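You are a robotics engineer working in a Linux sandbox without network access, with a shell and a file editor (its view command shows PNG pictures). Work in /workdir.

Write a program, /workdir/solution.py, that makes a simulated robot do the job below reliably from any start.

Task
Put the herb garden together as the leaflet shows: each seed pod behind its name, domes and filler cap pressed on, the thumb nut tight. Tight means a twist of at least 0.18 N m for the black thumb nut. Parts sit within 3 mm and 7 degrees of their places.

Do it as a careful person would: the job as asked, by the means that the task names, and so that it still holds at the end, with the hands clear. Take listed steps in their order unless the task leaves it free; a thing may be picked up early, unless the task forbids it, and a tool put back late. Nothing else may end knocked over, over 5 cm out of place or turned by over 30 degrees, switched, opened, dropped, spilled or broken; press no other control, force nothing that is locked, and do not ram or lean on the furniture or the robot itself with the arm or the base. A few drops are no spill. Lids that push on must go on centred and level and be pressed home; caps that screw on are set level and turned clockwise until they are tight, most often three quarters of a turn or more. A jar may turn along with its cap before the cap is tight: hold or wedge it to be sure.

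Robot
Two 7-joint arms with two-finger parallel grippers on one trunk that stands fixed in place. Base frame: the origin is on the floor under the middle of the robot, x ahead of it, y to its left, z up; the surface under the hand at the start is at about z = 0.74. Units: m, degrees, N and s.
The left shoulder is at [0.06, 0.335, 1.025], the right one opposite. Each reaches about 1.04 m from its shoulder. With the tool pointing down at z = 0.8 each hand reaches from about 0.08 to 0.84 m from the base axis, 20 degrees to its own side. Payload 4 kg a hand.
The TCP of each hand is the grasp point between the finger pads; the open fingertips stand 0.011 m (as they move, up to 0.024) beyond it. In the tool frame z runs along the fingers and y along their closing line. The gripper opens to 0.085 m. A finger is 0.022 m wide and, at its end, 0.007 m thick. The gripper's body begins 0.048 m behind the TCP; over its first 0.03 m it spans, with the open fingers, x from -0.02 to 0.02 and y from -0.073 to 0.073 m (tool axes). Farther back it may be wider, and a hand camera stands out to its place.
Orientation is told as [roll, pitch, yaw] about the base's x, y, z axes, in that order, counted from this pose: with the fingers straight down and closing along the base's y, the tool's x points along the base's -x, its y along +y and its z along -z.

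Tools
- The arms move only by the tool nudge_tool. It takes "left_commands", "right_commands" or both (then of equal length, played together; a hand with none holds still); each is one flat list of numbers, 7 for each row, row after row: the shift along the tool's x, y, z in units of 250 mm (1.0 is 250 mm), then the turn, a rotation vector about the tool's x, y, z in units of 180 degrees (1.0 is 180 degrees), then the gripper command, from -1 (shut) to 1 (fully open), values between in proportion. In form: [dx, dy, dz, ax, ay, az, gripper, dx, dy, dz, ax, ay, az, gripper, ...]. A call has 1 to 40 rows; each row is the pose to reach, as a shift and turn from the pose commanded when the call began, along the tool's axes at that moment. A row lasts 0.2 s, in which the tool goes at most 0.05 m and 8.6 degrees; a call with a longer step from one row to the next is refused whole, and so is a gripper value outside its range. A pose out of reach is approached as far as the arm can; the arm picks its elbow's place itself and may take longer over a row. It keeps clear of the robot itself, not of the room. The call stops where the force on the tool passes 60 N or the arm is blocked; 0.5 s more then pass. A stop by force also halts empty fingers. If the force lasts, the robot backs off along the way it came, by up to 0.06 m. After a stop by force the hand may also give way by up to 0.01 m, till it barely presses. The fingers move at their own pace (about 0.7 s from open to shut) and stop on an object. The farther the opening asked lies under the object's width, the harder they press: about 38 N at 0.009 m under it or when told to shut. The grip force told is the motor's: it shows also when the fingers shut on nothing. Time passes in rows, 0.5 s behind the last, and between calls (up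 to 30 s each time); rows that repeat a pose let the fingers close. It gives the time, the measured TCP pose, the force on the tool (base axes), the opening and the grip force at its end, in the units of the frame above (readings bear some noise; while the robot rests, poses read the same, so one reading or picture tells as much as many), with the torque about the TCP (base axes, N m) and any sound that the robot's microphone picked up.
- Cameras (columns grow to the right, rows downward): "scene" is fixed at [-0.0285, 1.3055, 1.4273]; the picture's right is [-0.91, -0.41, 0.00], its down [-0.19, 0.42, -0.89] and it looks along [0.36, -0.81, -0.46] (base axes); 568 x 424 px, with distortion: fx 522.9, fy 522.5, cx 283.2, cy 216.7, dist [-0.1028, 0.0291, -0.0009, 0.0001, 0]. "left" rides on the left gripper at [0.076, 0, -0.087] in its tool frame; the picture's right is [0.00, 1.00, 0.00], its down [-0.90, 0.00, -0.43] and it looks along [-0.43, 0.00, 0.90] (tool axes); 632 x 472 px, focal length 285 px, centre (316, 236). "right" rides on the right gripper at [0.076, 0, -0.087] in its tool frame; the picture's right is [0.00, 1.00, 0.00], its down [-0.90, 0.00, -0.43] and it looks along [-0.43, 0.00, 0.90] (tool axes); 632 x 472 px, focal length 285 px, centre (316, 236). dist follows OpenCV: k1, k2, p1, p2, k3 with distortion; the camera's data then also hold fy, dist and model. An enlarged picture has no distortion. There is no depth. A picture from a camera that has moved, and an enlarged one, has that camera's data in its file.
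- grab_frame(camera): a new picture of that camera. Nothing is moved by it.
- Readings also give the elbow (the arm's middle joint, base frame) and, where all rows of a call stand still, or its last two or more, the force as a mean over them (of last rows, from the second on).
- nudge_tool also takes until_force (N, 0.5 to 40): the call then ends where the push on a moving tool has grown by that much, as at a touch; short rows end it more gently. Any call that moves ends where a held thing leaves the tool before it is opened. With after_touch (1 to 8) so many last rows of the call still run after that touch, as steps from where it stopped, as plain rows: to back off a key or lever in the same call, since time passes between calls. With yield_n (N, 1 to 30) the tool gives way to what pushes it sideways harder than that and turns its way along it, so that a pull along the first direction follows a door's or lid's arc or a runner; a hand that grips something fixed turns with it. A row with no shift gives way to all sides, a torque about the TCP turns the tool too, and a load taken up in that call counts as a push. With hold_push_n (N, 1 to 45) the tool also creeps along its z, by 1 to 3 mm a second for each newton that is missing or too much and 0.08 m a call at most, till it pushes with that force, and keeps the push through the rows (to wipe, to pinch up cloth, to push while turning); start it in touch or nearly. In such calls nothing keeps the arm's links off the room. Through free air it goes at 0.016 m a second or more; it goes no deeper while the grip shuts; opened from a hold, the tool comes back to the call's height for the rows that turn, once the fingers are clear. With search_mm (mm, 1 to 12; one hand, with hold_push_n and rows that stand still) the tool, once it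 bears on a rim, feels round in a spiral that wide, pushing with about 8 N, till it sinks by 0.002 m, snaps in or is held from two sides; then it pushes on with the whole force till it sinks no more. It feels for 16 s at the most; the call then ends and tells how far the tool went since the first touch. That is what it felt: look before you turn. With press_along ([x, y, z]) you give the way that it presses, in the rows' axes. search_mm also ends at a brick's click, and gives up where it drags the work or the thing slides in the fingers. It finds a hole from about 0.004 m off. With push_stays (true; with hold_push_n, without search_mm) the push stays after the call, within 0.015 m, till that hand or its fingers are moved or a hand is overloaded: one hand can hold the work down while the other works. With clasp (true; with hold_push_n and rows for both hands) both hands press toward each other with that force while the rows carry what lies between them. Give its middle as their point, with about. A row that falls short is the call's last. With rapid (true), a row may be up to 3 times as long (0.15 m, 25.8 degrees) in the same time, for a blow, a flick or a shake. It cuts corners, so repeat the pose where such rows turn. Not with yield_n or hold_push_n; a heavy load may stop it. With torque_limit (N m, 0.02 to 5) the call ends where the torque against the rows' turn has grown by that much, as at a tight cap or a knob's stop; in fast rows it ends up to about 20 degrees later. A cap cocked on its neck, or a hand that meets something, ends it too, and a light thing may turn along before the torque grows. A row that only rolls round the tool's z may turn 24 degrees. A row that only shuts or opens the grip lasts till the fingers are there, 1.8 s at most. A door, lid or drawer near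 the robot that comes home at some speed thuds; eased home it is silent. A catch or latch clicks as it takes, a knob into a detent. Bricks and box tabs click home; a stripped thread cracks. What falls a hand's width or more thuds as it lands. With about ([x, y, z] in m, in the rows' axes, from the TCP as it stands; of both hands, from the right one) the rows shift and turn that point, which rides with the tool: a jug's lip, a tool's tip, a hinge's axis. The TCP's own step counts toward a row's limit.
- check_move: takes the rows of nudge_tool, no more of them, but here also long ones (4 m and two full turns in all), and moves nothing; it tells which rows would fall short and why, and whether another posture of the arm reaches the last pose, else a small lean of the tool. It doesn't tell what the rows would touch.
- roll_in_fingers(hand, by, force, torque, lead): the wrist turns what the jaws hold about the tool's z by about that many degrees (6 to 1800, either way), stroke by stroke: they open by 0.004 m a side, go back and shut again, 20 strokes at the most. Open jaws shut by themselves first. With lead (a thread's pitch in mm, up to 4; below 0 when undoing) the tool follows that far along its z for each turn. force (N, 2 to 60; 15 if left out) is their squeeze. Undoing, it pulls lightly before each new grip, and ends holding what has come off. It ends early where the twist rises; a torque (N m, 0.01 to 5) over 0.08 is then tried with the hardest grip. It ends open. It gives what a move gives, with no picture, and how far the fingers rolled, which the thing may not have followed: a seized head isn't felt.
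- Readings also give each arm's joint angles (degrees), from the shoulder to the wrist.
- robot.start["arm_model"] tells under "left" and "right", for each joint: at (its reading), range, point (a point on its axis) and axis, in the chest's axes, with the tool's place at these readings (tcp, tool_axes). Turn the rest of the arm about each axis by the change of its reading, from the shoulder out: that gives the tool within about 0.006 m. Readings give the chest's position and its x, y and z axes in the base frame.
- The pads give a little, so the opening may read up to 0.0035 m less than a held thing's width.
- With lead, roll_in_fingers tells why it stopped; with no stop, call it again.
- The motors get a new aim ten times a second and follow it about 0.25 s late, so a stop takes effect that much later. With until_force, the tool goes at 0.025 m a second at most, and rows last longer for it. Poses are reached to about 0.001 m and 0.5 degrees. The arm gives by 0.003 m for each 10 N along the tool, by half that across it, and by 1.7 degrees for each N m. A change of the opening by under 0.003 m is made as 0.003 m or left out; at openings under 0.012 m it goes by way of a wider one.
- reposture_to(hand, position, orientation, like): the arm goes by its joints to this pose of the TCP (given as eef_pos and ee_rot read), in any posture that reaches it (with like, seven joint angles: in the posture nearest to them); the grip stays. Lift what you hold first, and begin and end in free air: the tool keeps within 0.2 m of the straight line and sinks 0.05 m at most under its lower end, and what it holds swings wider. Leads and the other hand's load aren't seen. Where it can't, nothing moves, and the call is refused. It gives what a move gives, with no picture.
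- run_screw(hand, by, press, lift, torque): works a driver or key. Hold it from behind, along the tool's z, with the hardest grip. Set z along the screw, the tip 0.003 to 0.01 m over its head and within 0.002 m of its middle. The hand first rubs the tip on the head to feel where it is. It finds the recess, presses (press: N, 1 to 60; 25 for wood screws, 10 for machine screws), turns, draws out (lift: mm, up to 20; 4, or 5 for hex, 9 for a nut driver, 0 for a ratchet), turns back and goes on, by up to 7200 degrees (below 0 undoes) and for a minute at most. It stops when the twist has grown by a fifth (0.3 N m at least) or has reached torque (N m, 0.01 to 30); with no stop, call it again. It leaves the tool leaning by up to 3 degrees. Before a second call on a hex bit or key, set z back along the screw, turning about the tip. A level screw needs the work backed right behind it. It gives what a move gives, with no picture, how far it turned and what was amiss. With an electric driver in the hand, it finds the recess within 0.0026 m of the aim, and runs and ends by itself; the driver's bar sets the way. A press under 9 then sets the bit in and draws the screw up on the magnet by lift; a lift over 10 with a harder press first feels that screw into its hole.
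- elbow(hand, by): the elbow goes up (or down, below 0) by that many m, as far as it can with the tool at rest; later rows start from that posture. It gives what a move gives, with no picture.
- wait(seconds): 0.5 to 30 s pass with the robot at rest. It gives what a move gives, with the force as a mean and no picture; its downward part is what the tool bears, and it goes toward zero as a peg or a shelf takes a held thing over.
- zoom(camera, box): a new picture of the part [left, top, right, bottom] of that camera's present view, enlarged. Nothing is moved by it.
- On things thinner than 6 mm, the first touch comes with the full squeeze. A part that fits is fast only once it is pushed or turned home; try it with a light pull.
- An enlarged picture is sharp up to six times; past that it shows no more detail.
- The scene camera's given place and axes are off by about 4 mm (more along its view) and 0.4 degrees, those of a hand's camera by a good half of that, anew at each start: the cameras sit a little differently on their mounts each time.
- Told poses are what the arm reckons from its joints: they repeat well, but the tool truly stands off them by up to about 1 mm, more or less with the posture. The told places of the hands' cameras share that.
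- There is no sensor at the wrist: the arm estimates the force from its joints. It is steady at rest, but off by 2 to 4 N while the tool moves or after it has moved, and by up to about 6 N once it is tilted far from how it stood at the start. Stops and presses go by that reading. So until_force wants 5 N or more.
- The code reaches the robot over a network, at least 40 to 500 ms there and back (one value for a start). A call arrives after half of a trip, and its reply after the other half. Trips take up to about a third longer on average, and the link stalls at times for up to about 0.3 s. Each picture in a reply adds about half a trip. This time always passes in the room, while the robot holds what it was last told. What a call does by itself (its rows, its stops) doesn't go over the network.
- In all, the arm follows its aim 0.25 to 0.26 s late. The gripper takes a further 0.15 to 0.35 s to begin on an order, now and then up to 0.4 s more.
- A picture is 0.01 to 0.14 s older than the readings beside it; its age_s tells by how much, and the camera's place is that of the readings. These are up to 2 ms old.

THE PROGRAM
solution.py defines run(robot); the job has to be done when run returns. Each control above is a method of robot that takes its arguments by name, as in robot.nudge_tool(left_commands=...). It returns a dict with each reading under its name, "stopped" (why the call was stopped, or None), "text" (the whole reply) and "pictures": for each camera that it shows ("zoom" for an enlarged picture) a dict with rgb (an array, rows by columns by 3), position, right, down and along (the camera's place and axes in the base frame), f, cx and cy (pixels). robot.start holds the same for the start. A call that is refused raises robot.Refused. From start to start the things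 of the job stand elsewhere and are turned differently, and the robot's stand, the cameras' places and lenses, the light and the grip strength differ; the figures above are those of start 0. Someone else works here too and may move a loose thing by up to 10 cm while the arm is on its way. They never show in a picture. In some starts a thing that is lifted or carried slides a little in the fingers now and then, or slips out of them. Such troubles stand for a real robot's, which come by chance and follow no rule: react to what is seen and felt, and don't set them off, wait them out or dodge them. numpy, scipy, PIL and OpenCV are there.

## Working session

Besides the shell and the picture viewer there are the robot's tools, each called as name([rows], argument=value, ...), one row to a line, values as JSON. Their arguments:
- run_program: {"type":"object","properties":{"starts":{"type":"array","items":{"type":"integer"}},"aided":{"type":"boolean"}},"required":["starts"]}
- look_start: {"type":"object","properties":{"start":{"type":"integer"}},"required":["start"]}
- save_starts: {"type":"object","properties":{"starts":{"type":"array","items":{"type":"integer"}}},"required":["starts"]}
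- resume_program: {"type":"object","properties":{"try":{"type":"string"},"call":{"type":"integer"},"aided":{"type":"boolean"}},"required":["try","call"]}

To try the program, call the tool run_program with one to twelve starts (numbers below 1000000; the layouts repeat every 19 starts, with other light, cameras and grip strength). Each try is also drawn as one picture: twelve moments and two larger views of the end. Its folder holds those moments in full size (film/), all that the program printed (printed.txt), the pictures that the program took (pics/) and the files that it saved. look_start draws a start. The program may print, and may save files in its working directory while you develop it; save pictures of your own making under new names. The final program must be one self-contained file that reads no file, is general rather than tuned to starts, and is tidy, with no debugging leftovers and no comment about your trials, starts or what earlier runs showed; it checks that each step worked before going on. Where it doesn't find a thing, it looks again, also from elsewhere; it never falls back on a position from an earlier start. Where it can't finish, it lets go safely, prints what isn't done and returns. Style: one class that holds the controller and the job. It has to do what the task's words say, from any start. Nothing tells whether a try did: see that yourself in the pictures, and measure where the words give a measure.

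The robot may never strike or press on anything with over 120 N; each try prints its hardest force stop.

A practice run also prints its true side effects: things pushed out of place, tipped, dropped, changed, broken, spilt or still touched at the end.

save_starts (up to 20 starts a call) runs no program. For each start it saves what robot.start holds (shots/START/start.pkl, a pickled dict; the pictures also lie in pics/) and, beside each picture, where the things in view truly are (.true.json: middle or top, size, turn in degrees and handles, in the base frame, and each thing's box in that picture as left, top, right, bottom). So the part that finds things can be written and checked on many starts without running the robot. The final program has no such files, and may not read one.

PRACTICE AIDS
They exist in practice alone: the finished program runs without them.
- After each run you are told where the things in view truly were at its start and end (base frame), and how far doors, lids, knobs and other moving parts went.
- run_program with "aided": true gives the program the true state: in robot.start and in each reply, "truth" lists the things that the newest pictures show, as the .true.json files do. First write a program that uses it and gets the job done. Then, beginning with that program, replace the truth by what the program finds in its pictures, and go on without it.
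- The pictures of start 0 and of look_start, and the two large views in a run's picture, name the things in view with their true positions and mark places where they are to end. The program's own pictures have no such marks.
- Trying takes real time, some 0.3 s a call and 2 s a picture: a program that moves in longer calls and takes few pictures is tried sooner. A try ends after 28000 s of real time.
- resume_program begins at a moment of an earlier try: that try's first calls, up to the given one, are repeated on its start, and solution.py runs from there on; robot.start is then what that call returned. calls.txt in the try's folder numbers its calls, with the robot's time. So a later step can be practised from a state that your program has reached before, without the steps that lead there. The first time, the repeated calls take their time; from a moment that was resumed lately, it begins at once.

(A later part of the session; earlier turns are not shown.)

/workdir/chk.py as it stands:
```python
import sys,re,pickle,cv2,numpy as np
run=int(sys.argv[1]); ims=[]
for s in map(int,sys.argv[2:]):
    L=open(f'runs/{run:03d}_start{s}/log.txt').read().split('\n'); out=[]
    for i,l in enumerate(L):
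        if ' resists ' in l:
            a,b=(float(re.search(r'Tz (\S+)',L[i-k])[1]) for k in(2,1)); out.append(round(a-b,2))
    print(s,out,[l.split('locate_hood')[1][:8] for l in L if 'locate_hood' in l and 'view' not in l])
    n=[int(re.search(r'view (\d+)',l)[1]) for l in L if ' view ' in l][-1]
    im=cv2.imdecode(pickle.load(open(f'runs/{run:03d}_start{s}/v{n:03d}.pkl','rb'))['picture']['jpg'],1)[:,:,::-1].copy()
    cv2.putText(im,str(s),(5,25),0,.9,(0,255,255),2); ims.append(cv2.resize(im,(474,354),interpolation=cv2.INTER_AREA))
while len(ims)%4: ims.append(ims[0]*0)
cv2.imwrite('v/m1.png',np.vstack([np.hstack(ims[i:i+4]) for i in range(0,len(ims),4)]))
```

```bash
cd /workdir; cat src/d_move.py
```

```text
    # ---------------------------------------------------------------- the arms

    def call(self, control, **arguments):
        try:
            reply = getattr(self.robot, control)(**arguments)
        except self.robot.Refused as refusal:
            raise self.Setback(f'{control} was refused: {refusal}') from refusal
        self.state = {**self.state, **reply}
        self.snaps += 'heard: snap' in reply['text']
        return reply

    def tool_pose(self, *coordinates, **angles):
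        """A pose of the tool; with no roll and pitch its fingers point straight down."""
        return self.frame(*coordinates, **angles) @ DOWN

    def tool(self, hand):
        return self.tool_pose(*1000 * np.array(self.state[hand + '_eef_pos']), *self.state[hand + '_ee_rot'])

    def gap(self, hand):
        return 1000 * self.state[hand + '_finger_gap']

    @staticmethod
    def fingertip(gap):
        """How far the fingertips stand beyond the TCP at this opening."""
        return np.sqrt(57.15 ** 2 - (gap / 2 - 4.9) ** 2) - 32.3

    def hand_boxes(self, gap):
        """Boxes (low and high corner, tool frame) round fingers and palm, then camera and wrist."""
        half, tip = gap / 2, self.fingertip(gap)
        finger = np.array([
            [(-11, half, tip - 38), (11, half + 7.5, tip)],
            [(-11, half, tip - 45), (11, half + 14, tip - 7)],
            [(-19.5, half, tip - 62), (19.5, half + 20, tip - 40)],
            [(-14, half, tip - 62), (14, half + 32, tip - 45)],
            [(-19.5, half / 2 + 4, -92), (19.5, 58 + gap / 6, tip - 62)]])
        rest = [[(-20, -42, -100), (20, 42, -48)], [(65, -14, -115), (97, 14, -78)],
                [(-55, -20, -120), (70, 20, -80)], [(-44, -44, -330), (44, 44, -98)],
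                [(35, -46, -162), (80, 46, -138)]]
        return np.vstack([finger, np.sort(finger * (1, -1, 1), axis=1), rest])

    @staticmethod
    def wrist(hand, pose):
        return pose[:3, 3] - WRIST_TO_TCP * pose[:3, 2] - SHOULDERS[hand]

    def swing(self, hand, pose):
        """The hand's turn about the vertical, from 0 to 360 between the stops of its last joint."""
        return (self.heading(-pose[:3, 0]) - self.heading(self.wrist(hand, pose))) % 360

    def strain(self, hand, pose):
        """How awkward a pose is for an arm: 0 when easy, infinite when out of reach."""
        wrist = self.wrist(hand, pose)
        span = np.linalg.norm(wrist)
        if not NEAREST < span < FARTHEST:
            return np.inf
        rise = np.arcsin(wrist[2] / span) - np.arccos(
            (span ** 2 + FOREARM ** 2 - UPPER_ARM ** 2) / (2 * span * FOREARM))
        outward = wrist[:2] / np.linalg.norm(wrist[:2])
        forearm = np.r_[np.cos(rise) * outward, np.sin(rise)] @ pose[:3, :3]
        bend = np.degrees(np.arccos(forearm[2]))
        from_stop = min(180 - abs(self.heading(forearm)), 180 - abs(self.swing(hand, pose) - 180))
        across = -self.heading(wrist) * np.sign(SHOULDERS[hand][1])
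        if not 15 < bend < 108 or from_stop < 15 or across > 73 or (pose[:2, :2] @ forearm[:2]) @ outward < 0:
            return np.inf
        return np.maximum([span - 690, 50 - from_stop, 30 - bend, across - 60], 0) @ (1 / 20, 1 / 15, 1 / 10, 1 / 8)

    def within_reach(self, hand, pose):
        """The pose, drawn toward the shoulder or pushed away from it as far as the arm needs."""
        wrist = self.wrist(hand, pose)
        flat = np.linalg.norm(wrist[:2])
        near, far = np.sqrt(np.maximum(np.array([NEAREST, FARTHEST]) ** 2 - wrist[2] ** 2, 0))
        return self.shifted(pose, *wrist[:2] * (np.clip(flat, near, far) / flat - 1))

    def line(self, hand, start, goal, step=40.):
        """Poses from start to goal, a row apart, turning the way that the last joint allows."""
        ends = np.array([np.r_[pose[:3, 3], Rotation.from_matrix((pose @ DOWN)[:3, :3]).as_euler('xyz', degrees=True)]
                         for pose in (start, goal)])
        turn = (ends[1, 5] - ends[0, 5] + 180) % 360 - 180
        if abs(turn) > 5 or np.linalg.norm(ends[1, :2] - ends[0, :2]) > 100:
            joint = self.state[hand + '_joint angles'][6] * np.sign(-SHOULDERS[hand][1]) + 180
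            swing = joint + (self.swing(hand, start) - joint + 180) % 360 - 180
            turn = (self.swing(hand, goal) + self.heading(self.wrist(hand, goal))
                    - swing - self.heading(self.wrist(hand, start)))
        way = np.r_[ends[1, :5] - ends[0, :5], turn]
        count = int(max(np.linalg.norm(way[:3]) / step, np.linalg.norm(way[3:]) / 7.5)) + 1
        return [self.tool_pose(*ends[0] + way * (row + 1) / count) for row in range(count)]

    def nudge(self, hand, rows, **options):
        """Runs rows of (shift, rotation vector, opening); tells why the call stopped, if it did."""
        numbers = [float(number) for shift, turn, opening in rows
                   for number in (*np.divide(shift, 250), *np.divide(turn, 180), 2 * opening / WIDEST - 1)]
        stop = self.call('nudge_tool', **{hand + '_commands': numbers}, **options)['stopped']
        self.opening[hand] = rows[-1][2]
        hold = self.held[hand]
        if hold and (self.gap(hand) < hold.gap - 1.8 or 'held thing left' in (stop or '')):
            self.held[hand] = None
            self.forget(hold.part)
            raise self.Setback(f'the {hold.part.kind} slipped out of the fingers')
        return stop

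    def follow(self, hand, poses, opening=None, **options):
        """Takes the tool through these poses, in as few calls as their rows allow."""
        opening = self.opening[hand] if opening is None else opening
        origin, poses = self.tool(hand), list(poses)
        while poses:
            rows, last, back = [], np.zeros(6), np.linalg.inv(origin)
            while poses and len(rows) < 38 and np.linalg.norm(last[3:]) < 150:
                origin = poses.pop(0)
                step = back @ origin
                row = np.r_[step[:3, 3], Rotation.from_matrix(step[:3, :3]).as_rotvec(degrees=True)]
                count = int(max(np.linalg.norm(row[:3] - last[:3]) / 49, np.linalg.norm(row[3:] - last[3:]) / 8.5)) + 1
                rows += [(between[:3], between[3:], opening) for between in np.linspace(last, row, count + 1)[1:]]
                last = row
            stop = self.nudge(hand, rows, **options)
            if stop and not options and 'held thing left' not in stop:
                raise self.Setback(f'the {hand} hand was stopped: {stop}')
            if stop:
                return stop
        return None

    def move(self, hand, goal, step=30.):
        """Goes straight to a pose. After a push the arm's aim lies deep, so that may take a second go."""
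        for _ in range(3):
            path = [self.within_reach(hand, pose) for pose in self.line(hand, self.tool(hand), goal, step)]
            self.follow(hand, path)
            if np.linalg.norm((path[-1] - self.tool(hand))[:3, 3]) < 4:
                return
        raise self.Setback(f'the {hand} arm fell short of its goal')

    def rise(self, hand, height):
        """Goes straight up, by this much at least, till the hand and its load are clear."""
        self.move(hand, self.above(hand, self.shifted(self.tool(hand), z=height), self.gap(hand)))

    def grip(self, hand, opening):
        self.nudge(hand, [((0, 0, 0), (0, 0, 0), max(opening, 0))])

    def lower(self, hand, goal, force=6):
        """Goes over the goal and down to it, till a touch; tells how far above it the tool ends."""
        above = self.shifted(goal, z=self.tool(hand)[2, 3] - goal[2, 3])
        path = self.line(hand, self.tool(hand), above, 4) + self.line(hand, above, goal, 5)
        self.follow(hand, path, until_force=force)
        return self.tool(hand)[2, 3] - goal[2, 3]

    def push(self, hand, force, rows=8, **options):
        """Presses straight down with this force."""
        down = [float(value) for value in -self.tool(hand)[2, :3]]
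        self.nudge(hand, [((0, 0, 0), (0, 0, 0), self.opening[hand])] * rows,
                   hold_push_n=force, press_along=down, **options)

    # ---------------------------------------------------------------- keeping clear

    def obstacles(self, *left_out):
        """Points on the surfaces of all known things but these and what the hands hold."""
        left_out = [*left_out, *(hold.part for hold in self.held.values() if hold)]
        return np.vstack([np.zeros((1, 3))] + [self.apply(part.pose, self.skin(part.kind)) for part in self.parts
                                               if not any(part is other for other in left_out)])

    @staticmethod
    def bottom(pose, boxes):
        return pose[2, 3] + np.minimum(*(boxes * pose[2, :3]).transpose(1, 0, 2)).sum(axis=1).min()

    def room(self, cloud, pose, boxes, below=30.):
        """The least distance, up to 30, from boxes at a pose to the points, but for those well below them."""
        local = (cloud[cloud[:, 2] > self.bottom(pose, boxes) - below] - pose[:3, 3]) @ pose[:3, :3]
        near = ((local > boxes.min(axis=(0, 1)) - 30) & (local < boxes.max(axis=(0, 1)) + 30)).all(axis=1)
        local, boxes = np.float32(local[near, None]), np.float32(boxes)
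        outside = np.maximum(np.maximum(boxes[:, 0] - local, local - boxes[:, 1]), 0)
        return np.sqrt((outside ** 2).sum(axis=2).min(initial=900))

    def is_free(self, hand, pose, cloud, gap):
        """Whether hand and load pass here, well clear of what is known and over all small things."""
        bodies = [(pose, self.hand_boxes(gap))]
        hold = self.held[hand]
        if hold:
            bodies.append((pose @ hold.pose, np.array([[body.corners.min(axis=0), body.corners.max(axis=0)]
                                                       for body in self.shapes[hold.part.kind]])))
        return all(self.bottom(*body) > TABLE + 85 and self.room(cloud, *body) > 16 for body in bodies)

    def above(self, hand, pose, gap):
        """The lowest free pose over this one."""
        cloud = self.obstacles()
        for height in range(0, 400, 8):
            raised = self.within_reach(hand, self.shifted(pose, z=height))
            if self.is_free(hand, raised, cloud, gap):
                return raised
        raise self.Setback('there is no room over the work')

    def cross(self, hand, goal, opening):
        """Goes up as far as needed, across and down to the goal; tells whether the tool got there."""
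        start, cloud = self.tool(hand), self.obstacles()
        gap = max(self.gap(hand), opening or 0)
        for height in np.arange(min(start[2, 3], goal[2, 3]), TABLE + 480, 15):
            first, second = (self.shifted(pose, z=max(0, height - pose[2, 3])) for pose in (start, goal))
            across = [self.within_reach(hand, pose) for pose in (first, *self.line(hand, first, second))]
            if all(self.is_free(hand, pose, cloud, gap) for pose in across):
                break
        else:
            raise self.Setback('there is no free way')
        if first[2, 3] > start[2, 3]:
            up = [self.within_reach(hand, pose) for pose in self.line(hand, start, first, 30)]
            if opening is not None and opening > self.opening[hand]:
                self.follow(hand, up)
                across = across[1:]
            else:
                across = up + across
        else:
            across = across[1:]
        if second[2, 3] > goal[2, 3]:
            across += [self.within_reach(hand, pose) for pose in (second, *self.line(hand, second, goal, 25))]
        self.follow(hand, across, opening)
        error = np.linalg.inv(across[-1]) @ self.tool(hand)
        return np.linalg.norm(error[:3, 3]) < 12 and np.trace(error[:3, :3]) > 2.99

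    def is_folded(self, hand):
        """Whether the arm has flipped over at the shoulder or the wrist, so that joints soon meet their stops."""
        joints = np.array(self.state[hand + '_joint angles'])
        return joints[[1, 5]].min() < 0 or abs(joints[[0, 2, 4]]).max() > 110

    def unfold(self, hand):
        """Brings the arm back to its easy posture, high over the table: where it is or else on its own side."""
        start = self.tool(hand)
        spot = np.array([400, 450 * np.sign(SHOULDERS[hand][1]), TABLE + 400])
        high = self.shifted(start, z=max(0, spot[2] - start[2, 3]))
        self.follow(hand, [self.within_reach(hand, pose) for pose in self.line(hand, start, high, 30)])
        if self.tool(hand)[2, 3] < TABLE + 280:
            return
        for position, orientation in ((self.state[hand + '_eef_pos'], self.state[hand + '_ee_rot']),
                                      ((spot / 1000).tolist(), [0, 0, float(self.heading(SHOULDERS[hand] - spot))])):
            with suppress(self.Setback):
                self.call('reposture_to', hand=hand, position=position, orientation=orientation, like=EASY_POSTURE)
                self.log('reposture', position, self.state[hand + '_joint angles']) #DEV
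            if not self.is_folded(hand):
                return

    def travel(self, hand, goal, opening=None):
        """Takes a hand over all things to a pose, with the other hand out of the way."""
        other = HANDS[hand == 'left']
        if self.working == other:
            self.park(other)
        self.working = hand
        if self.is_folded(hand) and np.linalg.norm((goal - self.tool(hand))[:2, 3]) > 100:
            self.unfold(hand)
        if not self.cross(hand, goal, opening):
            self.unfold(hand)
            if not self.cross(hand, goal, opening):
                raise self.Setback(f'the {hand} arm fell short of its goal')

    def park(self, hand):
        side = np.sign(SHOULDERS[hand][1])
        spot = np.array([400, 520 * side, TABLE + 330])
        swing = np.clip(self.swing(hand, self.tool(hand)), 90, 270)
        self.travel(hand, self.tool_pose(*spot, yaw=self.heading(spot - SHOULDERS[hand]) + swing))
        self.working = None
```

```bash
cd /workdir; head -c 29000 src/e_job.py
```

```text
    # ---------------------------------------------------------------- planning

    def grasp(self, part, turn, lean):
        """The tool's pose that holds a part, with the jaws at this turn and leaning about their line."""
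        grip = GRIPS[part.kind]
        tip = self.fingertip(grip.width)
        if not self.tipped(part.pose):
            angle = np.radians(lean)
            bite = (grip.pinch[2] - grip.tip - 11 * abs(np.sin(angle))) / np.cos(angle)
            return part.pose @ self.tool_pose(*grip.pinch, 0, lean, turn) @ self.frame(z=bite - tip)
        pose = part.pose @ self.tool_pose(0, 0, max(grip.pinch[2] - 8, 13), 0, lean, turn) @ self.frame(z=5 - tip)
        floor = self.apply(part.pose, self.skin(part.kind))[:, 2].min()
        return self.shifted(pose, z=max(0, floor + 2 - self.bottom(pose, self.hand_boxes(grip.width)[:10])))

    def awkwardness(self, hand, pose, climb):
        return self.strain(hand, pose) + self.strain(hand, self.shifted(pose, z=climb))

    def crowding(self, cloud, pose, gaps, margin=2.5):
        """How tight a pose is for the hand. The margin allows for a grip that turns out otherwise than planned."""
        room = min(self.room(cloud, pose, self.hand_boxes(gap), margin - 2) for gap in gaps)
        room = min(room, self.bottom(pose, self.hand_boxes(0)[10:]) - TABLE - 10)
        return np.inf if room < 1 + margin else 30 / room - 1

    def plan_put(self, hand, hold, place, swing, cloud):
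        """The cost and turn of the best way to set a held part into a place, with the jaws level."""
        on_stud = place.kind == 'nut' and place.base
        if on_stud and hold[2, 2] > -.995:
            return np.inf, None
        width, options = GRIPS[place.kind].width, []
        for turn in place.turns:
            pose = self.seat(place, turn) @ np.linalg.inv(hold)
            if abs(pose[2, 1]) < .13:
                options.append((self.awkwardness(hand, pose, place.entry + 15)
                                + abs(self.swing(hand, pose) - (300 if on_stud else swing)) / 90, turn, pose))
        best = np.inf, None
        for cost, turn, pose in sorted(options, key=lambda option: option[0]):
            if cost < best[0]:
                cost += self.crowding(cloud, pose, (width, width + RELEASE), 0 if self.held[hand] else 2.5)
                best = min(best, (cost, turn), key=lambda option: option[0])
        return best

    def plan_pick(self, part, place, cloud):
        """The best hand, turn, lean and opening to take a part with for a place, or None.

        A part that is to be tipped by a quarter turn is best held so that the hand leans half of it at either end.
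        Round a lying part the jaws may slant a little, which lengthens the reach.
        """
        grip, ideal = GRIPS[part.kind], 45 * (self.tipped(part.pose) + self.tipped(place.pose))
        leans = dict.fromkeys(side * ideal + lean for lean in LEANS for side in (1, -1))
        turns = [turn for turn in grip.turns if abs((part.pose @ self.frame(yaw=turn))[2, 1]) < .3]
        options = []
        for turn, lean in product(turns, leans):
            pose = self.grasp(part, turn, lean)
            for hand in HANDS:
                cost = (self.awkwardness(hand, pose, 50) + abs(abs(lean) - ideal) / 5 + (hand != self.working)
                        + abs(self.swing(hand, pose) - self.swing(hand, self.tool(hand))) / 120
                        + 8 * (part.kind == 'hood' and turn != grip.turns[0]) + 12 * (abs(pose[2, 1]) > .13))
                options.append(Record(hand=hand, turn=turn, lean=lean, pose=pose, cost=cost, place=place))
        best, hopeless = Record(cost=np.inf), set()
        for option in sorted(options, key=lambda option: option.cost):
            if option.cost >= best.cost:
                break
            family = option.hand, option.lean, part.kind in ROUND or option.turn
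            if family in hopeless:
                continue
            crowding, option.opening = min(
                (self.crowding(cloud, option.pose, (grip.width, grip.width + spare)) + extra, grip.width + spare)
                for spare, extra in ((16, 0), (9, 2)))
            option.cost += crowding
            if option.cost < best.cost:
                cost, _ = self.plan_put(option.hand, np.linalg.inv(option.pose) @ part.pose, place,
                                        self.swing(option.hand, option.pose), cloud)
                if cost == np.inf:
                    hopeless.add(family)
                option.cost += cost
                best = min(best, option, key=lambda option: option.cost)
        return best if best.cost < np.inf else None

    def plan(self, part, place):
        """The plan to take a part to its place or, if one grip won't do, a stage nearer to it; or None.

        A fallen part is first stood up. Where that can't be done at once, it is laid down so that it can.
        """
        cloud, tipped = self.obstacles(part), self.tipped(part.pose)
        direct = not tipped and self.plan_pick(part, place, cloud)
        if direct:
            return direct
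        standing = self.standing_places(part)

        def set_upright(thing):
            return next(filter(None, (self.plan_pick(thing, spot, cloud) for spot in standing)), None)

        plan = tipped < 2 and set_upright(part)
        if plan or not tipped:
            return plan
        options = []
        for spot in self.lying_places(part):
            plan = self.plan_pick(part, spot, cloud)
            sequel = plan and set_upright(spot)
            if sequel:
                options.append((plan.cost + sequel.cost, plan))
        return min(options, key=lambda option: option[0], default=(0, None))[1]

    def seat(self, place, turn):
        base = place.base.pose if place.base else np.eye(4)
        if place.kind == 'nut' and place.base:
            return self.frame(*self.apply(base, place.pose[:3, 3]), yaw=turn)
        return base @ place.pose @ self.frame(yaw=turn)

    def free_spots(self, part, stances):
        """Places on the mat where a part has room in one of these stances; those that both hands reach first."""
        things, skin = KDTree(self.obstacles(part)[:, :2]), self.skin(part.kind)[::7]
        spots = np.array([spot for spot in product(range(280, 700, 20), range(-500, 501, 20))
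                          if cv2.pointPolygonTest(self.mat, spot, True) > 50], float)
        far = np.max([np.linalg.norm(spots - shoulder[:2], axis=1) for shoulder in SHOULDERS.values()], axis=0)
        handy = -np.maximum(far - 660, 0) / 2 - abs(spots[:, 0] - 480) / 20
        options = []
        for stance in stances:
            foot = spots[:, None] + self.apply(stance, skin)[:, :2]
            free = np.minimum(things.query(foot, distance_upper_bound=70)[0].min(axis=1), 70)
            inside = foot[..., 0].min(axis=1) - self.mat[:, 0].min()
            worth = free + handy + 50 * np.minimum(np.minimum(free, inside) - 15, 0)
            for _ in range(3):
                best = worth.argmax()
                options.append((worth[best], self.shifted(stance, *spots[best], TABLE)))
                worth[np.linalg.norm(spots - spots[best], axis=1) < 100] = -np.inf
        return [Record(kind=part.kind, base=None, pose=pose, entry=20,
                       turns=(0,) if part.kind in LARGE else GRIPS[part.kind].turns)
                for _, pose in sorted(options, key=lambda option: -option[0])]

    def standing_places(self, part):
        """Where to put a part down upright, or to change the grip on it."""
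        turns = range(0, 360, 30) if part.kind in LARGE else (0,)
        places = self.free_spots(part, [self.frame(yaw=turn) for turn in turns])[:18]
        if part.kind == 'post':
            places.insert(0, Record(kind='post', base=None, pose=self.shifted(self.part('holder').pose, z=HOLDER_FLOOR),
                                    entry=HOLDER_TOP - HOLDER_FLOOR, turns=GRIPS['post'].turns))
        return places

    def lying_places(self, part):
        lying = self.lying(part.kind)
        return self.free_spots(part, [self.frame(yaw=turn) @ lying for turn in (70, 110, 180, 250, 290)])

    # ---------------------------------------------------------------- handling

    def approach(self, part, place):
        """Brings a hand's open fingers just over a part; returns the plan for it, or None if it has moved."""
        if part.upset:
            hand = HANDS[int(part.pose[1, 3] < 0)]
            self.relocate(part, list(islice(self.views_of(hand, part), 2)))
        plan = self.plan(part, place)
        if plan is None:
            self.make_room(part)
            return None
        hand, by_head = plan.hand, part.kind == 'post' and not self.tipped(part.pose)
        lookout = self.shifted(plan.pose, z=45) @ self.frame(-50 * by_head)
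        self.travel(hand, self.above(hand, lookout, plan.opening), plan.opening)
        for allowed in (6, 3):
            before = part.pose
            if by_head:
                if not self.locate_top(hand, part):
                    self.forget(part)
                    raise self.Setback('the post is no longer where it was')
            else:
                view = self.look(hand)
                if not self.locate(part, view):
                    part.upset = self.tipped(part.pose) > 0
                    if not part.upset:
                        self.relocate(part, [view])
                    return None
            if np.linalg.norm(part.pose[:3, 3] - before[:3, 3]) > allowed:
                return None
            if allowed == 6:
                plan.pose = self.grasp(part, plan.turn, plan.lean)
                low = self.bottom(plan.pose, self.hand_boxes(plan.opening))
                self.descend(hand, self.shifted(plan.pose, z=self.top(part) + 8 - low))
        return plan

    def make_room(self, part):
        """Moves aside a small loose part that stands in the way of the fingers."""
        tree = KDTree(self.apply(part.pose, self.skin(part.kind)))
        near = [(tree.query(self.apply(other.pose, self.skin(other.kind)))[0].min(), other) for other in self.parts
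                if other.kind in ROUND and not other.place and other is not part]
        for distance, other in sorted(near, key=lambda option: option[0]):
            spot = self.standing_places(other)[0]
            if distance < 60 and self.plan(other, spot):
                hand, spot = self.pick(other, spot)
                self.insert(hand, spot)
                self.release(hand, spot)
                return
        raise self.Setback(f'no hand can get at the {part.kind}')

    def pick(self, part, place):
        """Takes a part for a place. Returns the hand and the place it can bring the part to."""
        plan = next(filter(None, (self.approach(part, place) for _ in range(7))), None)
        if plan is None:
            raise self.Setback(f'the {part.kind} could not be measured')
        hand, grip = plan.hand, GRIPS[part.kind]
        if self.lower(hand, plan.pose) > 2.5 and self.lower(hand, plan.pose) > 2.5:
            raise self.Setback(f'the fingers met something on their way round the {part.kind}')
        self.grip(hand, grip.width - grip.squeeze)
        if not -4 < self.gap(hand) - grip.width < 2.5 or self.state[hand + '_grip_force'] < 5:
            self.grip(hand, plan.opening)
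            raise self.Setback(f'the fingers did not get hold of the {part.kind}')
        hold = np.linalg.inv(self.tool(hand)) @ part.pose
        hold[1, 3] -= self.apply(hold, grip.pinch)[1]
        origin = Record(kind=part.kind, base=None, pose=part.pose, entry=HOLDER_TOP, turns=(0,))
        self.held[hand] = Record(part=part, pose=hold, gap=self.gap(hand), origin=origin)
        return hand, plan.place

    def descend(self, hand, goal):
        """Goes across at the present height, then down to the goal."""
        start = self.tool(hand)
        corner = self.within_reach(hand, self.shifted(goal, z=max(0, start[2, 3] - goal[2, 3])))
        path = self.line(hand, start, corner, 25)
        if np.linalg.norm(corner[:2, 3] - start[:2, 3]) > 10:
            path.append(corner)
        self.follow(hand, path + [self.within_reach(hand, pose) for pose in self.line(hand, corner, goal, 18)])

    def aim(self, hand, place):
        """Measures the held part and its place from close by; returns the tool's pose that seats it."""
        hold = self.held[hand]
        for _ in range(4):
            _, turn = self.plan_put(hand, hold.pose, place, self.swing(hand, self.tool(hand)), self.obstacles())
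            if turn is None:
                raise self.Setback(f'the {place.kind} cannot be brought to its place as it is held')
            planned = self.seat(place, turn) @ np.linalg.inv(hold.pose)
            aside, height = {'deck': (45, 150), 'hood': (45, 10), 'nut': (70, 10)}.get(place.kind, (50, 10))
            lookout = self.shifted(planned, z=place.entry + height) @ self.frame(-aside)
            self.travel(hand, self.above(hand, lookout, self.gap(hand)))
            view = self.look(hand)
            self.locate_held(hand, view)
            if place.base and not self.locate_trough(view, by_deck=place.on == 'deck'):
                self.relocate_trough(self.overview(HANDS[hand == 'left'], SURVEY_SPOTS[:2] + OTHER_SPOTS[1:2]))
                continue
            if place.base and place.on in ('post', 'hood') and not self.locate_top(hand, place.base):
                continue
            hold.seat = self.seat(place, turn)
            goal = hold.seat @ np.linalg.inv(hold.pose)
            if np.linalg.norm(goal[:3, 3] - planned[:3, 3]) < 10:
                return goal
        raise self.Setback(f'the place of the {place.kind} could not be measured')

    def heights(self, hand):
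        """How high the held part stands over its seat: at both ends of the deck, at the middle of other parts."""
        hold = self.held[hand]
        ends = np.outer((-1, 1), (DECK_END * (hold.part.kind == 'deck'), 0, 0))
        return (self.apply(self.tool(hand) @ hold.pose, ends) - self.apply(hold.seat, ends))[:, 2]

    def insert(self, hand, place):
        """Brings the held part into its place, feeling for the way if it catches on a rim.

        The hood would swing in the fingers under that push, so it is lifted and aimed anew instead.
        A deck with one end in is slid toward that end, which lets the other one past the rim.
        """
        leeway = max(min(place.entry / 2, 4), place.entry / 4)
        for _ in range(4):
            goal = self.shifted(self.aim(hand, place), z=-2)
            self.travel(hand, self.shifted(goal, z=place.entry + 18))
            self.move(hand, self.shifted(goal, z=place.entry + 9))
            self.lower(hand, goal)
            self.log('heights', self.heights(hand).round(1)) #DEV
            if self.heights(hand).min() > leeway and place.kind != 'hood':
                self.push(hand, 10, 2, search_mm=4)
                self.lower(hand, self.shifted(self.tool(hand), z=(goal - self.tool(hand))[2, 3]))
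                self.log('heights', self.heights(hand).round(1), 'after search') #DEV
            heights = self.heights(hand)
            if abs(heights.min()) <= leeway and np.ptp(heights) > 2.5:
                toward = np.sign(heights[0] - heights[1]) * self.held[hand].seat[:2, 0]
                self.move(hand, self.shifted(self.tool(hand), *4 * toward), 2)
                self.lower(hand, self.shifted(self.tool(hand), z=(goal - self.tool(hand))[2, 3]))
                self.log('heights', self.heights(hand).round(1), 'after slide') #DEV
            if self.heights(hand).max() <= leeway:
                return
        raise self.Setback(f'the {place.kind} did not go into its place')

    def release(self, hand, place):
        """Opens the fingers round the held part, which now stands at this place."""
        hold, self.held[hand] = self.held[hand], None
        hold.part.pose = self.shifted(hold.seat, *(self.tool(hand) @ hold.pose - hold.seat)[:2, 3])
        if place.base:
            hold.part.place, place.part = place, hold.part
            self.settle()
        else:
            hold.part.upset = place.kind in ROUND
        self.grip(hand, GRIPS[place.kind].width + RELEASE)

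    def reach_over(self, hand, point, opening):
        """Brings the fingertips, pointing down and at this opening, over a point; returns the pose that touches it."""
        yaw = self.heading(-self.tool(hand)[:3, 0])
        touch = self.tool_pose(*point + (0, 0, self.fingertip(opening)), yaw=yaw)
        over = self.shifted(touch, z=20)
        if np.linalg.norm((touch - self.tool(hand))[:2, 3]) < 25:
            self.move(hand, self.shifted(self.tool(hand), z=(over - self.tool(hand))[2, 3]))
        else:
            self.travel(hand, self.above(hand, over, max(opening, self.gap(hand))))
        self.grip(hand, opening)
        self.descend(hand, self.shifted(touch, z=10))
        return touch

    def press_home(self, place):
        """Presses on top of a part with the shut fingers till it snaps in."""
        hand, part = place.hand, place.part
        for _ in range(3):
            touch = self.reach_over(hand, np.r_[part.pose[:2, 3], self.top(part)], 0)
            if self.lower(hand, self.shifted(touch, z=-4)) < 14:
                self.push(hand, 45, 12)
            if self.snaps > place.snaps:
                return
            self.inspect(hand, part)
        print(f'The {part.kind} was pressed and is seen in its place, but no snap was heard.')

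    def draw_near(self, hand):
        """Slides the trough, by the handle of the deck in it, to where the hands reach all its places."""
        trough = self.part('trough')
        needs = [('right', (*hole, 170)) for hole in PLANT_HOLES]
        needs += [('left', (*FILLER_HOLE, 170)), ('left', (*DIPSTICK_HOLE, 190)), ('left', (0, SOCKET_Y, 260))]
        cloud = self.obstacles(trough)
        boxes = np.array([[body.corners.min(axis=0), body.corners.max(axis=0)] for body in self.shapes['trough']])

        def shortfall(shift):
            """How far places lie beyond both hands, and beyond the hand on their parts' side."""
            both = usual = 0
            for side, spot in needs:
                pose = self.tool_pose(*self.apply(trough.pose, spot) + (*shift, 0))
                excess = {arm: np.linalg.norm(self.wrist(arm, pose)) - FARTHEST for arm in HANDS}
                both, usual = max(both, min(excess.values()) + 25), max(usual, excess[side] + 15)
            return 20 * both + 3 * usual

        def room(shift):
            """The way left to other things, or till the trough juts out too far over the mat's edge."""
            pose = self.shifted(trough.pose, *shift)
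            feet = self.apply(pose, list(product(*boxes[0].T)))[:, :2].tolist()
            inside = min(cv2.pointPolygonTest(self.mat, foot, True) for foot in feet)
            return min(self.room(cloud, pose, boxes), inside + 25)

        shifts = np.array(list(product(range(0, -280, -10), range(-180, 181, 10))), float)
        costs = [shortfall(shift) + np.linalg.norm(shift) for shift in shifts]
        least, best = min(room((0, 0)) - 1, 12), (np.inf, None)
        for cost, shift in sorted(zip(costs, shifts), key=lambda option: option[0]):
            if cost < best[0] and room(shift) > least:
                cost += 4 * max(0, least + 13 - room(shift))
                if cost < best[0] and all(room(shift * share) > least for share in np.linspace(0, 1, 8)):
                    best = cost, shift
        if best[1].any():
            trough.pose = self.shifted(trough.pose, *best[1])
            self.move(hand, self.shifted(self.tool(hand), *best[1]), 10)

    def turn(self, hand, angle, opening, sink=0., step=24., **options):
        count = int(np.ceil(abs(angle) / step))
        rows = [((0, 0, sink * share), (0, 0, angle * share), opening) for share in np.arange(1, count + 1) / count]
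        return self.nudge(hand, rows, **options)

    def twist(self, hand, angle, squeeze, **options):
        """Grips the nut on its stud and turns it on."""
        width = GRIPS['nut'].width
        self.grip(hand, width - squeeze)
        if abs(self.gap(hand) - width) > 2:
            raise self.Setback('the fingers lost hold of the nut')
        self.turn(hand, angle, width - squeeze, **options)

    def resists(self, hand):
        """Twists the nut on with the hardest grip and tells if it took a tight nut's twist.

        The arm's own reckoning of the torque drifts, so the twist is what drops away as the fingers open.
        """
        self.twist(hand, 20, 12, step=4)
        torque = self.state[hand + '_wrist_torque'][2]
        self.grip(hand, NUT_OPENING)
        return torque - self.state[hand + '_wrist_torque'][2] > TIGHT

    def resists_again(self, hand):
        self.turn(hand, -20, NUT_OPENING)
        return self.resists(hand)

    def straddle(self, hand, nut):
        """Brings the open fingers round the nut on its stud."""
        touch = self.reach_over(hand, self.apply(nut.pose, (0, 0, 24)), NUT_OPENING)
        if self.lower(hand, self.shifted(touch, z=-18)) > 5:
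            raise self.Setback('the fingers met something on their way round the nut')

    def tighten(self, place):
        """Runs the nut down the stud with a light grip, then tightens it.

        The later strokes end where the twist rises: fingers that slip on round a seated nut drag the garden along.
        """
        hand, nut, free_strokes = place.hand, place.part, FREE_STROKES
        if np.linalg.norm((self.tool(hand) - nut.pose)[:2, 3]) > 25:
            self.inspect(hand, nut)
            self.straddle(hand, nut)
            free_strokes = 0
        level = nut.pose[2, 3] + 3.5 + self.fingertip(GRIPS['nut'].width)
        for stroke in range(26):
            self.grip(hand, NUT_OPENING)
            self.turn(hand, self.swing(hand, self.tool(hand)) - 330, NUT_OPENING, min(self.tool(hand)[2, 3] - level, 2))
            if stroke < free_strokes:
                self.twist(hand, 260, 4)
            else:
                self.twist(hand, 260, 4, torque_limit=.18)
                if self.resists(hand) and self.resists_again(hand):
                    return
        raise self.Setback('the nut did not get tight')

    def retighten(self, place):
        """Gives the seated nut one more twist and makes sure that it takes it."""
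        self.straddle(place.hand, place.part)
        if not any(self.resists_again(place.hand) for _ in range(4)):
            raise self.Setback('the nut did not get tight')

    def straighten(self, hood, nut):
        """Turns the hood back in line with the trough, as the nut drags it round by its play.

        That in turn eases the nut a little, so it gets another twist.
        """
        plan, grip = self.plan_pick(hood, hood.place, self.obstacles(hood)), GRIPS['hood']
        if plan is None:
            raise self.Setback('no hand can get at the hood')
        hand = plan.hand
        for attempt in range(3):
            self.travel(hand, self.above(hand, self.shifted(plan.pose, z=90), plan.opening), plan.opening)
            pose, askew = self.locate_hood(hood, self.look(hand))
            self.spy(hand) #DEV
            if abs(askew) < (1.7, 1.7, 3.5)[attempt]:
                return
            goal = self.grasp(Record(kind='hood', pose=pose), plan.turn, plan.lean)
            self.descend(hand, self.shifted(goal, z=25))
            if self.lower(hand, goal) > 2.5:
                raise self.Setback('the fingers met something on their way round the hood')
            self.grip(hand, grip.width - grip.squeeze)
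            axis = self.frame(*self.apply(pose, (0, HUB_Y, 0)))
            turns = np.linspace(0, NUT_DRAG - askew - np.sign(askew) * (POST_TWIST + attempt), 6)[1:]
            self.follow(hand, [axis @ self.frame(yaw=turn) @ np.linalg.inv(axis) @ self.tool(hand) for turn in turns])
            self.grip(hand, plan.opening)
            self.retighten(nut.place)
        raise self.Setback('the hood stays askew')

    def bring(self, place):
        """Fetches a part and sets it into its place, by way of the table if one grip won't do."""
        for _ in range(5):
            loose = [part for part in self.parts if part.kind == place.kind and not part.place]
            if not loose:
                raise self.Setback(f'no {place.kind} was found')
            hand, goal = self.pick(min(loose, key=lambda part: (not self.tipped(part.pose), part.pose[0, 3])), place)
            place.hand, place.snaps = hand, self.snaps
            self.insert(hand, goal)
            if goal is place:
                break
            self.release(hand, goal)
        else:
            raise self.Setback(f'no hand can bring the {place.kind} to its place')
        if place.kind == 'deck':
            self.draw_near(hand)
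        elif place.kind in SNAP_ON and self.snaps == place.snaps:
            self.push(hand, 22)
        elif place.kind == 'nut':
            self.turn(hand, self.swing(hand, self.tool(hand)) - 45, self.opening[hand], step=20, hold_push_n=5)
            place.pose = self.frame(0, HUB_Y, HUB_TOP)
        self.release(hand, place)

    def install(self, place):
        """Does one step of the leaflet, or what is left of it."""
        place.base = self.part(place.on)
        if not place.part:
            self.bring(place)
        if place.kind in SNAP_ON and self.snaps == place.snaps:
            self.press_home(place)
        elif place.kind == 'nut':
            self.tighten(place)
        self.inspect(place.hand, place.part)
        if place.kind == 'nut':
            self.straighten(place.base, place.part)

    def inspect(self, hand, part):
        """Makes sure that a part sits in its place, with a look from the side if one from above leaves doubt."""
        if np.linalg.norm((self.tool(hand) - part.pose)[:2, 3]) < 60:
            self.rise(hand, 45)
            if self.is_seated(part, self.look(hand)):
                return
        if not any(self.is_seated(part, view) for view in self.views_of(hand, part)):
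            self.forget(part)
            raise self.Setback(f'the {part.kind} is not seen in its place')

    # ---------------------------------------------------------------- the job

    def read_labels(self, views):
        """The herb that each plant hole is labelled with."""
        deck, votes = self.part('deck'), np.zeros((len(PLANT_HOLES), len(HERBS)))
        for (row, (x, _)), view in product(enumerate(PLANT_HOLES), views):
            spots = [(x + dx, LABEL_Y + dy, DECK_TOP) for dx, dy in product(range(-22, 23, 4), (-5, 0, 5))]
            classes = self.classes_at(view, self.project(view, self.apply(deck.pose, spots)))
            votes[row] += [np.count_nonzero(classes & colour) for colour in HERBS.values()]
        return [list(HERBS)[column] for column in linear_sum_assignment(-votes)[1]]

    def places(self, herbs):
        """The leaflet's steps, in its order. `entry` is how deep a part goes in once it meets its place."""
        def place(kind, base, x, y, z, entry, turns=ANY_TURN):
            return Record(kind=kind, on=base, base=None, part=None, pose=self.frame(x, y, z), entry=entry, turns=turns)

        return [
            place('deck', 'trough', 0, 0, DECK_FOOT, 8, (0,)),
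            *[place('basket', 'deck', *hole, DECK_TOP - 40, 40) for hole in PLANT_HOLES],
            *[place(herb, 'deck', *hole, DECK_TOP - 24, 40) for herb, hole in zip(herbs, PLANT_HOLES)],
            *[place('dome', 'deck', *hole, DECK_TOP + 9, 7) for hole in PLANT_HOLES],
            place('cap', 'deck', *FILLER_HOLE, DECK_TOP - 8, 8),
            place('dipstick', 'deck', *DIPSTICK_HOLE, DECK_TOP - 50.5, 50),
            place('post', 'trough', 0, SOCKET_Y, POST_FOOT, RIM - POST_FOOT, (0, 90, 180, 270)),
            place('hood', 'post', 0, -HUB_Y, SHOULDER, STUD_TOP - SHOULDER, (0,)),
            place('nut', 'hood', 0, HUB_Y, HUB_TOP + 6, 5)]

    def set_down(self, hand):
        """Puts what a hand holds on the mat, upright if that can be done, or back where it was taken."""
        hold, cloud = self.held[hand], self.obstacles()
        places = self.standing_places(hold.part) + ([] if hold.part.kind in LARGE else self.lying_places(hold.part))
        within_reach = (place for place in places if self.plan_put(hand, hold.pose, place, 180, cloud)[1] is not None)
        for place in (*islice(within_reach, 2), hold.origin):
            try:
                self.insert(hand, place)
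                return self.release(hand, place)
            except self.Setback:
                if place is hold.origin or not self.held[hand]:
                    raise

    def let_go(self):
        """Sets down what a hand holds and lifts the working hand clear."""
        for hand in HANDS:
            if self.held[hand]:
                self.set_down(hand)
        if self.working:
            self.grip(self.working, min(self.gap(se
```

```bash
cd /workdir; tail -c +29001 src/e_job.py
```

```text
lf.working) + RELEASE, WIDEST))
            self.rise(self.working, 30)

    def recover(self):
        """Frees the hands after a setback, makes sure of the loose things and looks for those that are missing."""
        self.let_go()
        views = self.overview('right', SURVEY_SPOTS) + self.overview('left', SURVEY_SPOTS)
        self.review(views)
        self.complete(views, KIT, upset=True)

    def persist(self, task, remedy):
        """Runs a task, and again after the remedy whenever it meets with a setback."""
        for attempt in range(1, ATTEMPTS + 1):
            try:
                if attempt > 1:
                    remedy()
                return task()
            except self.Setback as setback:
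                if attempt == ATTEMPTS:
                    raise
                print(f'Trying again, as {setback}.')

    def run(self):
        done = 0
        self.steps = self.places(HERBS)
        try:
            self.steps = self.places(self.read_labels(self.persist(self.survey, lambda: None)))
            for place in self.steps:
                self.persist(lambda: self.install(place), self.recover)
                done += 1
        except self.Setback as setback:
            print(f'Giving up, as {setback}. Not done:', ', '.join(place.kind for place in self.steps[done:]))
        else:
            print('The herb garden is put together.')
        try:
            self.persist(self.withdraw, lambda: None)
        except self.Setback as setback:
            print(f'The hands could not be cleared, as {setback}.')

    def withdraw(self):
        if any(self.held.values()):
            self.let_go()
        if self.working:
            self.park(self.working)


def run(robot):
    HerbGarden(robot).run()
```

```bash
cd /workdir; python chk.py 58 135 20011 30517 48203 77140 90368; for s in 130 134 48203; do echo == $s; cat runs/058_start$s/printed.txt | tail -5; grep -n 'RAISED\|calib' runs/058_start$s/log.txt | cut -c1-200; done
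```

```text
135 [-0.1, -0.05, 0.46, 0.49, 0.49] [' (-3.8, ', ' (-0.0, ']
20011 [0.01, 0.07, 0.38, 0.47, 0.32] [' (-4.0, ', ' (0.3, [']
30517 [0.07, 0.01, 0.59, 0.42, 0.56] [' (-3.9, ', ' (-0.4, ']
48203 [0.04, 0.04, 0.46, 0.49, 0.39] [' (-3.5, ', ' (0.6, [']
77140 [0.01, 0.01, 0.05, 0.03, 0.38, 0.48, 0.26] [' (-2.5, ', ' (0.0, [']
90368 [0.01, 0.18, 0.03, 0.47, 0.44] [' (-1.7, ']
== 130
Trying again, as the fingers met something on their way round the dome.
The herb garden is put together.
28:53 c27 calib 1.3
37:73 c35 calib 1.1
328:358 c190 pick RAISED Setback('the fingers met something on their way round the dome')
329:358 c190 install RAISED Setback('the fingers met something on their way round the dome')
== 134
Trying again, as the deck was not seen well enough to calibrate on.
Trying again, as the dome slipped out of the fingers.
The herb garden is put together.
25:41 c24 survey RAISED Setback('the deck was not seen well enough to calibrate on')
53:88 c51 calib 1.5
62:106 c59 calib 1.1
431:438 c263 aim RAISED Setback('the dome slipped out of the fingers')
432:438 c263 insert RAISED Setback('the dome slipped out of the fingers')
433:438 c263 install RAISED Setback('the dome slipped out of the fingers')
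== 48203
Trying again, as the deck was not seen well enough to calibrate on.
The herb garden is put together.
25:44 c24 survey RAISED Setback('the deck was not seen well enough to calibrate on')
53:95 c51 calib 2.2
62:114 c59 calib 2.6
```

View /workdir/v/m1.png

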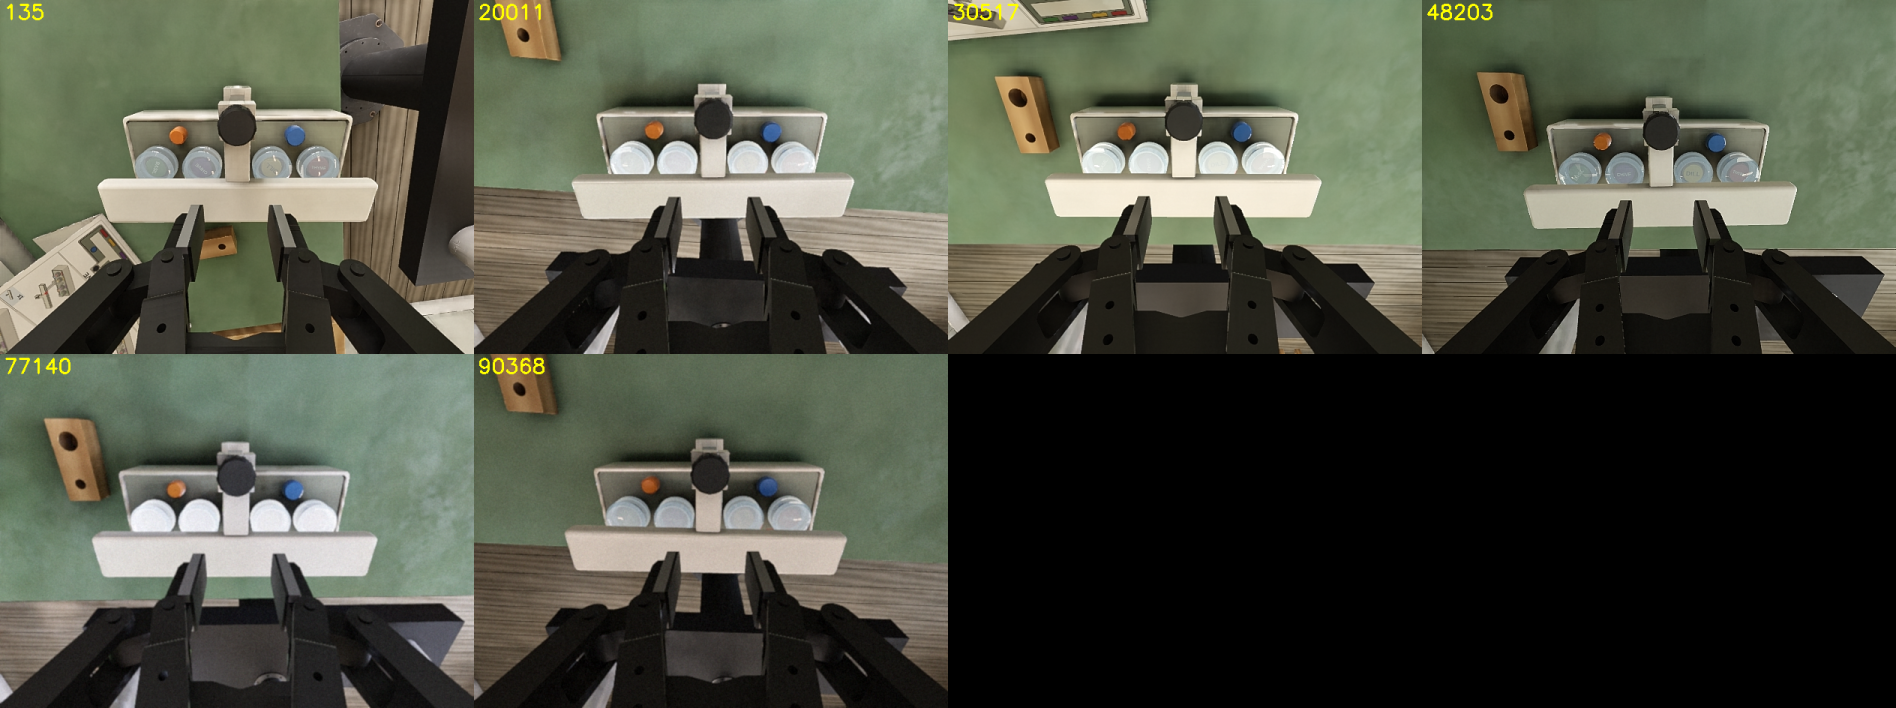

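```bash
cd /workdir; sed -n 315,345p runs/058_start130/log.txt | cut -c1-220; echo; sed -n 14,26p runs/058_start134/log.txt | cut -c1-220; echo; sed -n 14,26p runs/058_start48203/log.txt | cut -c1-220; ls runs/058_start134 | head -30
```

```text
343 c184 locate_trough (True, (0.99, 193, 0), [511.8, 19.4, 740.0, -0.0, -0.0, -175.5], '') (0s)
343 c184 is_seated ('dome', True, [0.98, 2.42, 0.4], '') (0s)
343 c184 inspect  (5s)
343 c184 install dome ================ (81s)
343 c184 plan ('dome', ('right', 135, 0, 70, 6.3, '')) (3s)
351 c185   . r 16  [477.2, -456.9, 844.4] [0.0, -0.1, 134.8] F [-0.1, -0.8, 2.5] Tz 0.03 g 69.9 0.1 q7 -43.6  
351 c186 view 56 right pick
351 c186 locate ('dome', True, [1.0, 1.0, 0.94], [479.6, -457.1, 740.0, 0.0, 0.0, 0.0], '') (0s)
354 c187   . r 4  [479.1, -457.0, 800.1] [0.0, -0.2, 134.8] F [-0.6, -0.5, 2.8] Tz 0.05 g 69.9 0.1 q7 -45.4  
354 c188 view 57 right pick
354 c188 locate ('dome', True, [1.0, 1.0, 0.94], [479.1, -456.9, 740.0, 0.0, 0.0, -0.0], '') (0s)
357 c189   . r 8 {'until_force': 6} [480.8, -458.0, 782.8] [-0.3, 0.0, 135.2] F [-0.8, 0.4, 3.8] Tz -0.08 g 69.9 0.6 q7 -46.2 stopped in row 7 (right hand): the force on the tool changed by as much as was asked; the comm
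358 c190   . r 5 {'until_force': 6} [477.8, -456.7, 778.0] [0.3, 0.0, 135.2] F [-1.4, 0.1, 1.5] Tz -0.19 g 69.9 0.1 q7 -46.9 stopped in row 4 (right hand): the force on the tool changed by as much as was asked; the comma
358 c190 pick RAISED Setback('the fingers met something on their way round the dome')
358 c190 install RAISED Setback('the fingers met something on their way round the dome')
360 c191   . r 1  [478.6, -456.3, 777.8] [0.3, -0.1, 135.2] F [-0.9, -0.5, 1.9] Tz -0.2 g 77.9 0.0 q7 -46.9  
362 c192   . r 3  [478.6, -456.2, 840.2] [0.3, 0.0, 135.2] F [-0.2, 0.3, 0.7] Tz -0.01 g 77.9 0.0 q7 -43.6  
362 c192 let_go  (5s)
366 c193   . r 11  [401.4, -129.9, 1098.7] [0.1, 0.1, -149.0] F [-0.1, -0.6, 0.8] Tz 0.04 g 84.8 0.2 q7 -13.6  
366 c194 view 58 right recover
369 c195   . r 5  [589.9, -129.9, 1099.3] [0.1, 19.9, -159.0] F [-0.7, -0.8, 1.4] Tz 0.11 g 84.8 0.1 q7 -16.8  
369 c196 view 59 right recover
372 c197   . r 9  [589.7, -450.7, 1100.4] [-0.1, 19.8, 167.7] F [-1.4, 1.0, 1.6] Tz 0.0 g 84.8 0.1 q7 -11.9  
372 c198 view 60 right recover
375 c199   . r 5  [419.6, -499.2, 1099.8] [0.0, 0.1, 155.6] F [-0.9, 1.7, 1.3] Tz -0.03 g 84.8 0.0 q7 -6.5  
375 c200 view 61 right recover
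377 c201   . r 2  [399.7, -519.8, 1070.1] [0.1, 0.0, 151.6] F [-0.7, 1.1, 1.4] Tz -0.13 g 84.8 0.0 q7 -6.8  
381 c202   . l 10  [399.7, 130.8, 1099.6] [-0.3, -0.1, 149.0] F [0.7, 0.2, -0.1] Tz 0.17 g 85.3 0.0 q7 -19.6  
381 c203 view 62 left recover
384 c204   . l 5  [589.0, 129.3, 1099.7] [0.4, 19.9, 158.8] F [-1.0, 1.0, 0.6] Tz 0.33 g 85.3 0.0 q7 -21.2  
384 c205 view 63 left recover

22 c14 view 6 left survey
25 c15   . l 5  [589.6, 130.1, 1100.2] [0.1, 20.0, 159.2] F [-0.9, -1.3, 2.8] Tz 0.23 g 85.1 0.2 q7 -9.6  
25 c16 view 7 left survey
27 c17   . l 8  [589.9, 450.0, 1100.1] [0.3, 19.9, -168.0] F [-0.3, -0.4, 1.8] Tz 0.1 g 85.1 0.1 q7 -4.1  
27 c18 view 8 left survey
30 c19   . l 5  [420.3, 498.7, 1100.0] [0.0, 0.1, -155.2] F [-1.4, -1.1, 2.5] Tz -0.03 g 85.1 0.0 q7 -1.9  
30 c20 view 9 left survey
39 c21   . l 11  [415.0, 104.0, 1031.1] [-0.2, 0.1, -179.7] F [-2.2, 0.2, 2.8] Tz 0.04 g 85.1 0.0 q7 -43.6  
39 c22 view 10 left survey
41 c23   . l 5  [388.6, 103.7, 842.8] [-0.1, -0.1, 179.8] F [-0.1, -1.1, 2.5] Tz -0.01 g 85.1 0.1 q7 -54.9  
41 c24 view 11 left survey
41 c24 survey RAISED Setback('the deck was not seen well enough to calibrate on')
41 c25 view 12 left survey

24 c14 view 6 left survey
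26 c15   . l 5  [590.2, 130.5, 1100.4] [0.4, 20.0, 159.0] F [0.5, 0.2, -1.1] Tz 0.03 g 85.2 0.0 q7 -14.5  
26 c16 view 7 left survey
29 c17   . l 8  [590.0, 450.8, 1100.5] [0.4, 20.1, -167.7] F [1.0, -1.5, -1.1] Tz -0.06 g 85.2 0.0 q7 -9.3  
29 c18 view 8 left survey
32 c19   . l 5  [419.7, 498.9, 1100.4] [0.0, 0.3, -155.1] F [1.1, -1.3, 1.0] Tz 0.07 g 85.2 0.1 q7 -5.9  
32 c20 view 9 left survey
41 c21   . l 11  [306.9, 108.0, 1031.3] [-0.2, 0.0, -179.9] F [2.0, -0.9, 2.1] Tz -0.03 g 85.2 0.0 q7 -52.6  
41 c22 view 10 left survey
44 c23   . l 5  [284.3, 108.2, 843.0] [-0.2, -0.3, 179.6] F [0.0, -0.7, 1.3] Tz 0.13 g 85.2 0.1 q7 -76.6  
44 c24 view 11 left survey
44 c24 survey RAISED Setback('the deck was not seen well enough to calibrate on')
44 c25 view 12 left survey
calls.txt
film
film.png
log.txt
pics
printed.txt
solution.py
v000.pkl
v001.pkl
v002.pkl
v003.pkl
v004.pkl
v005.pkl
v006.pkl
v007.pkl
v008.pkl
v009.pkl
v010.pkl
v011.pkl
v012.pkl
v013.pkl
v014.pkl
v015.pkl
v016.pkl
v017.pkl
v018.pkl
v019.pkl
v020.pkl
v021.pkl
v022.pkl
```

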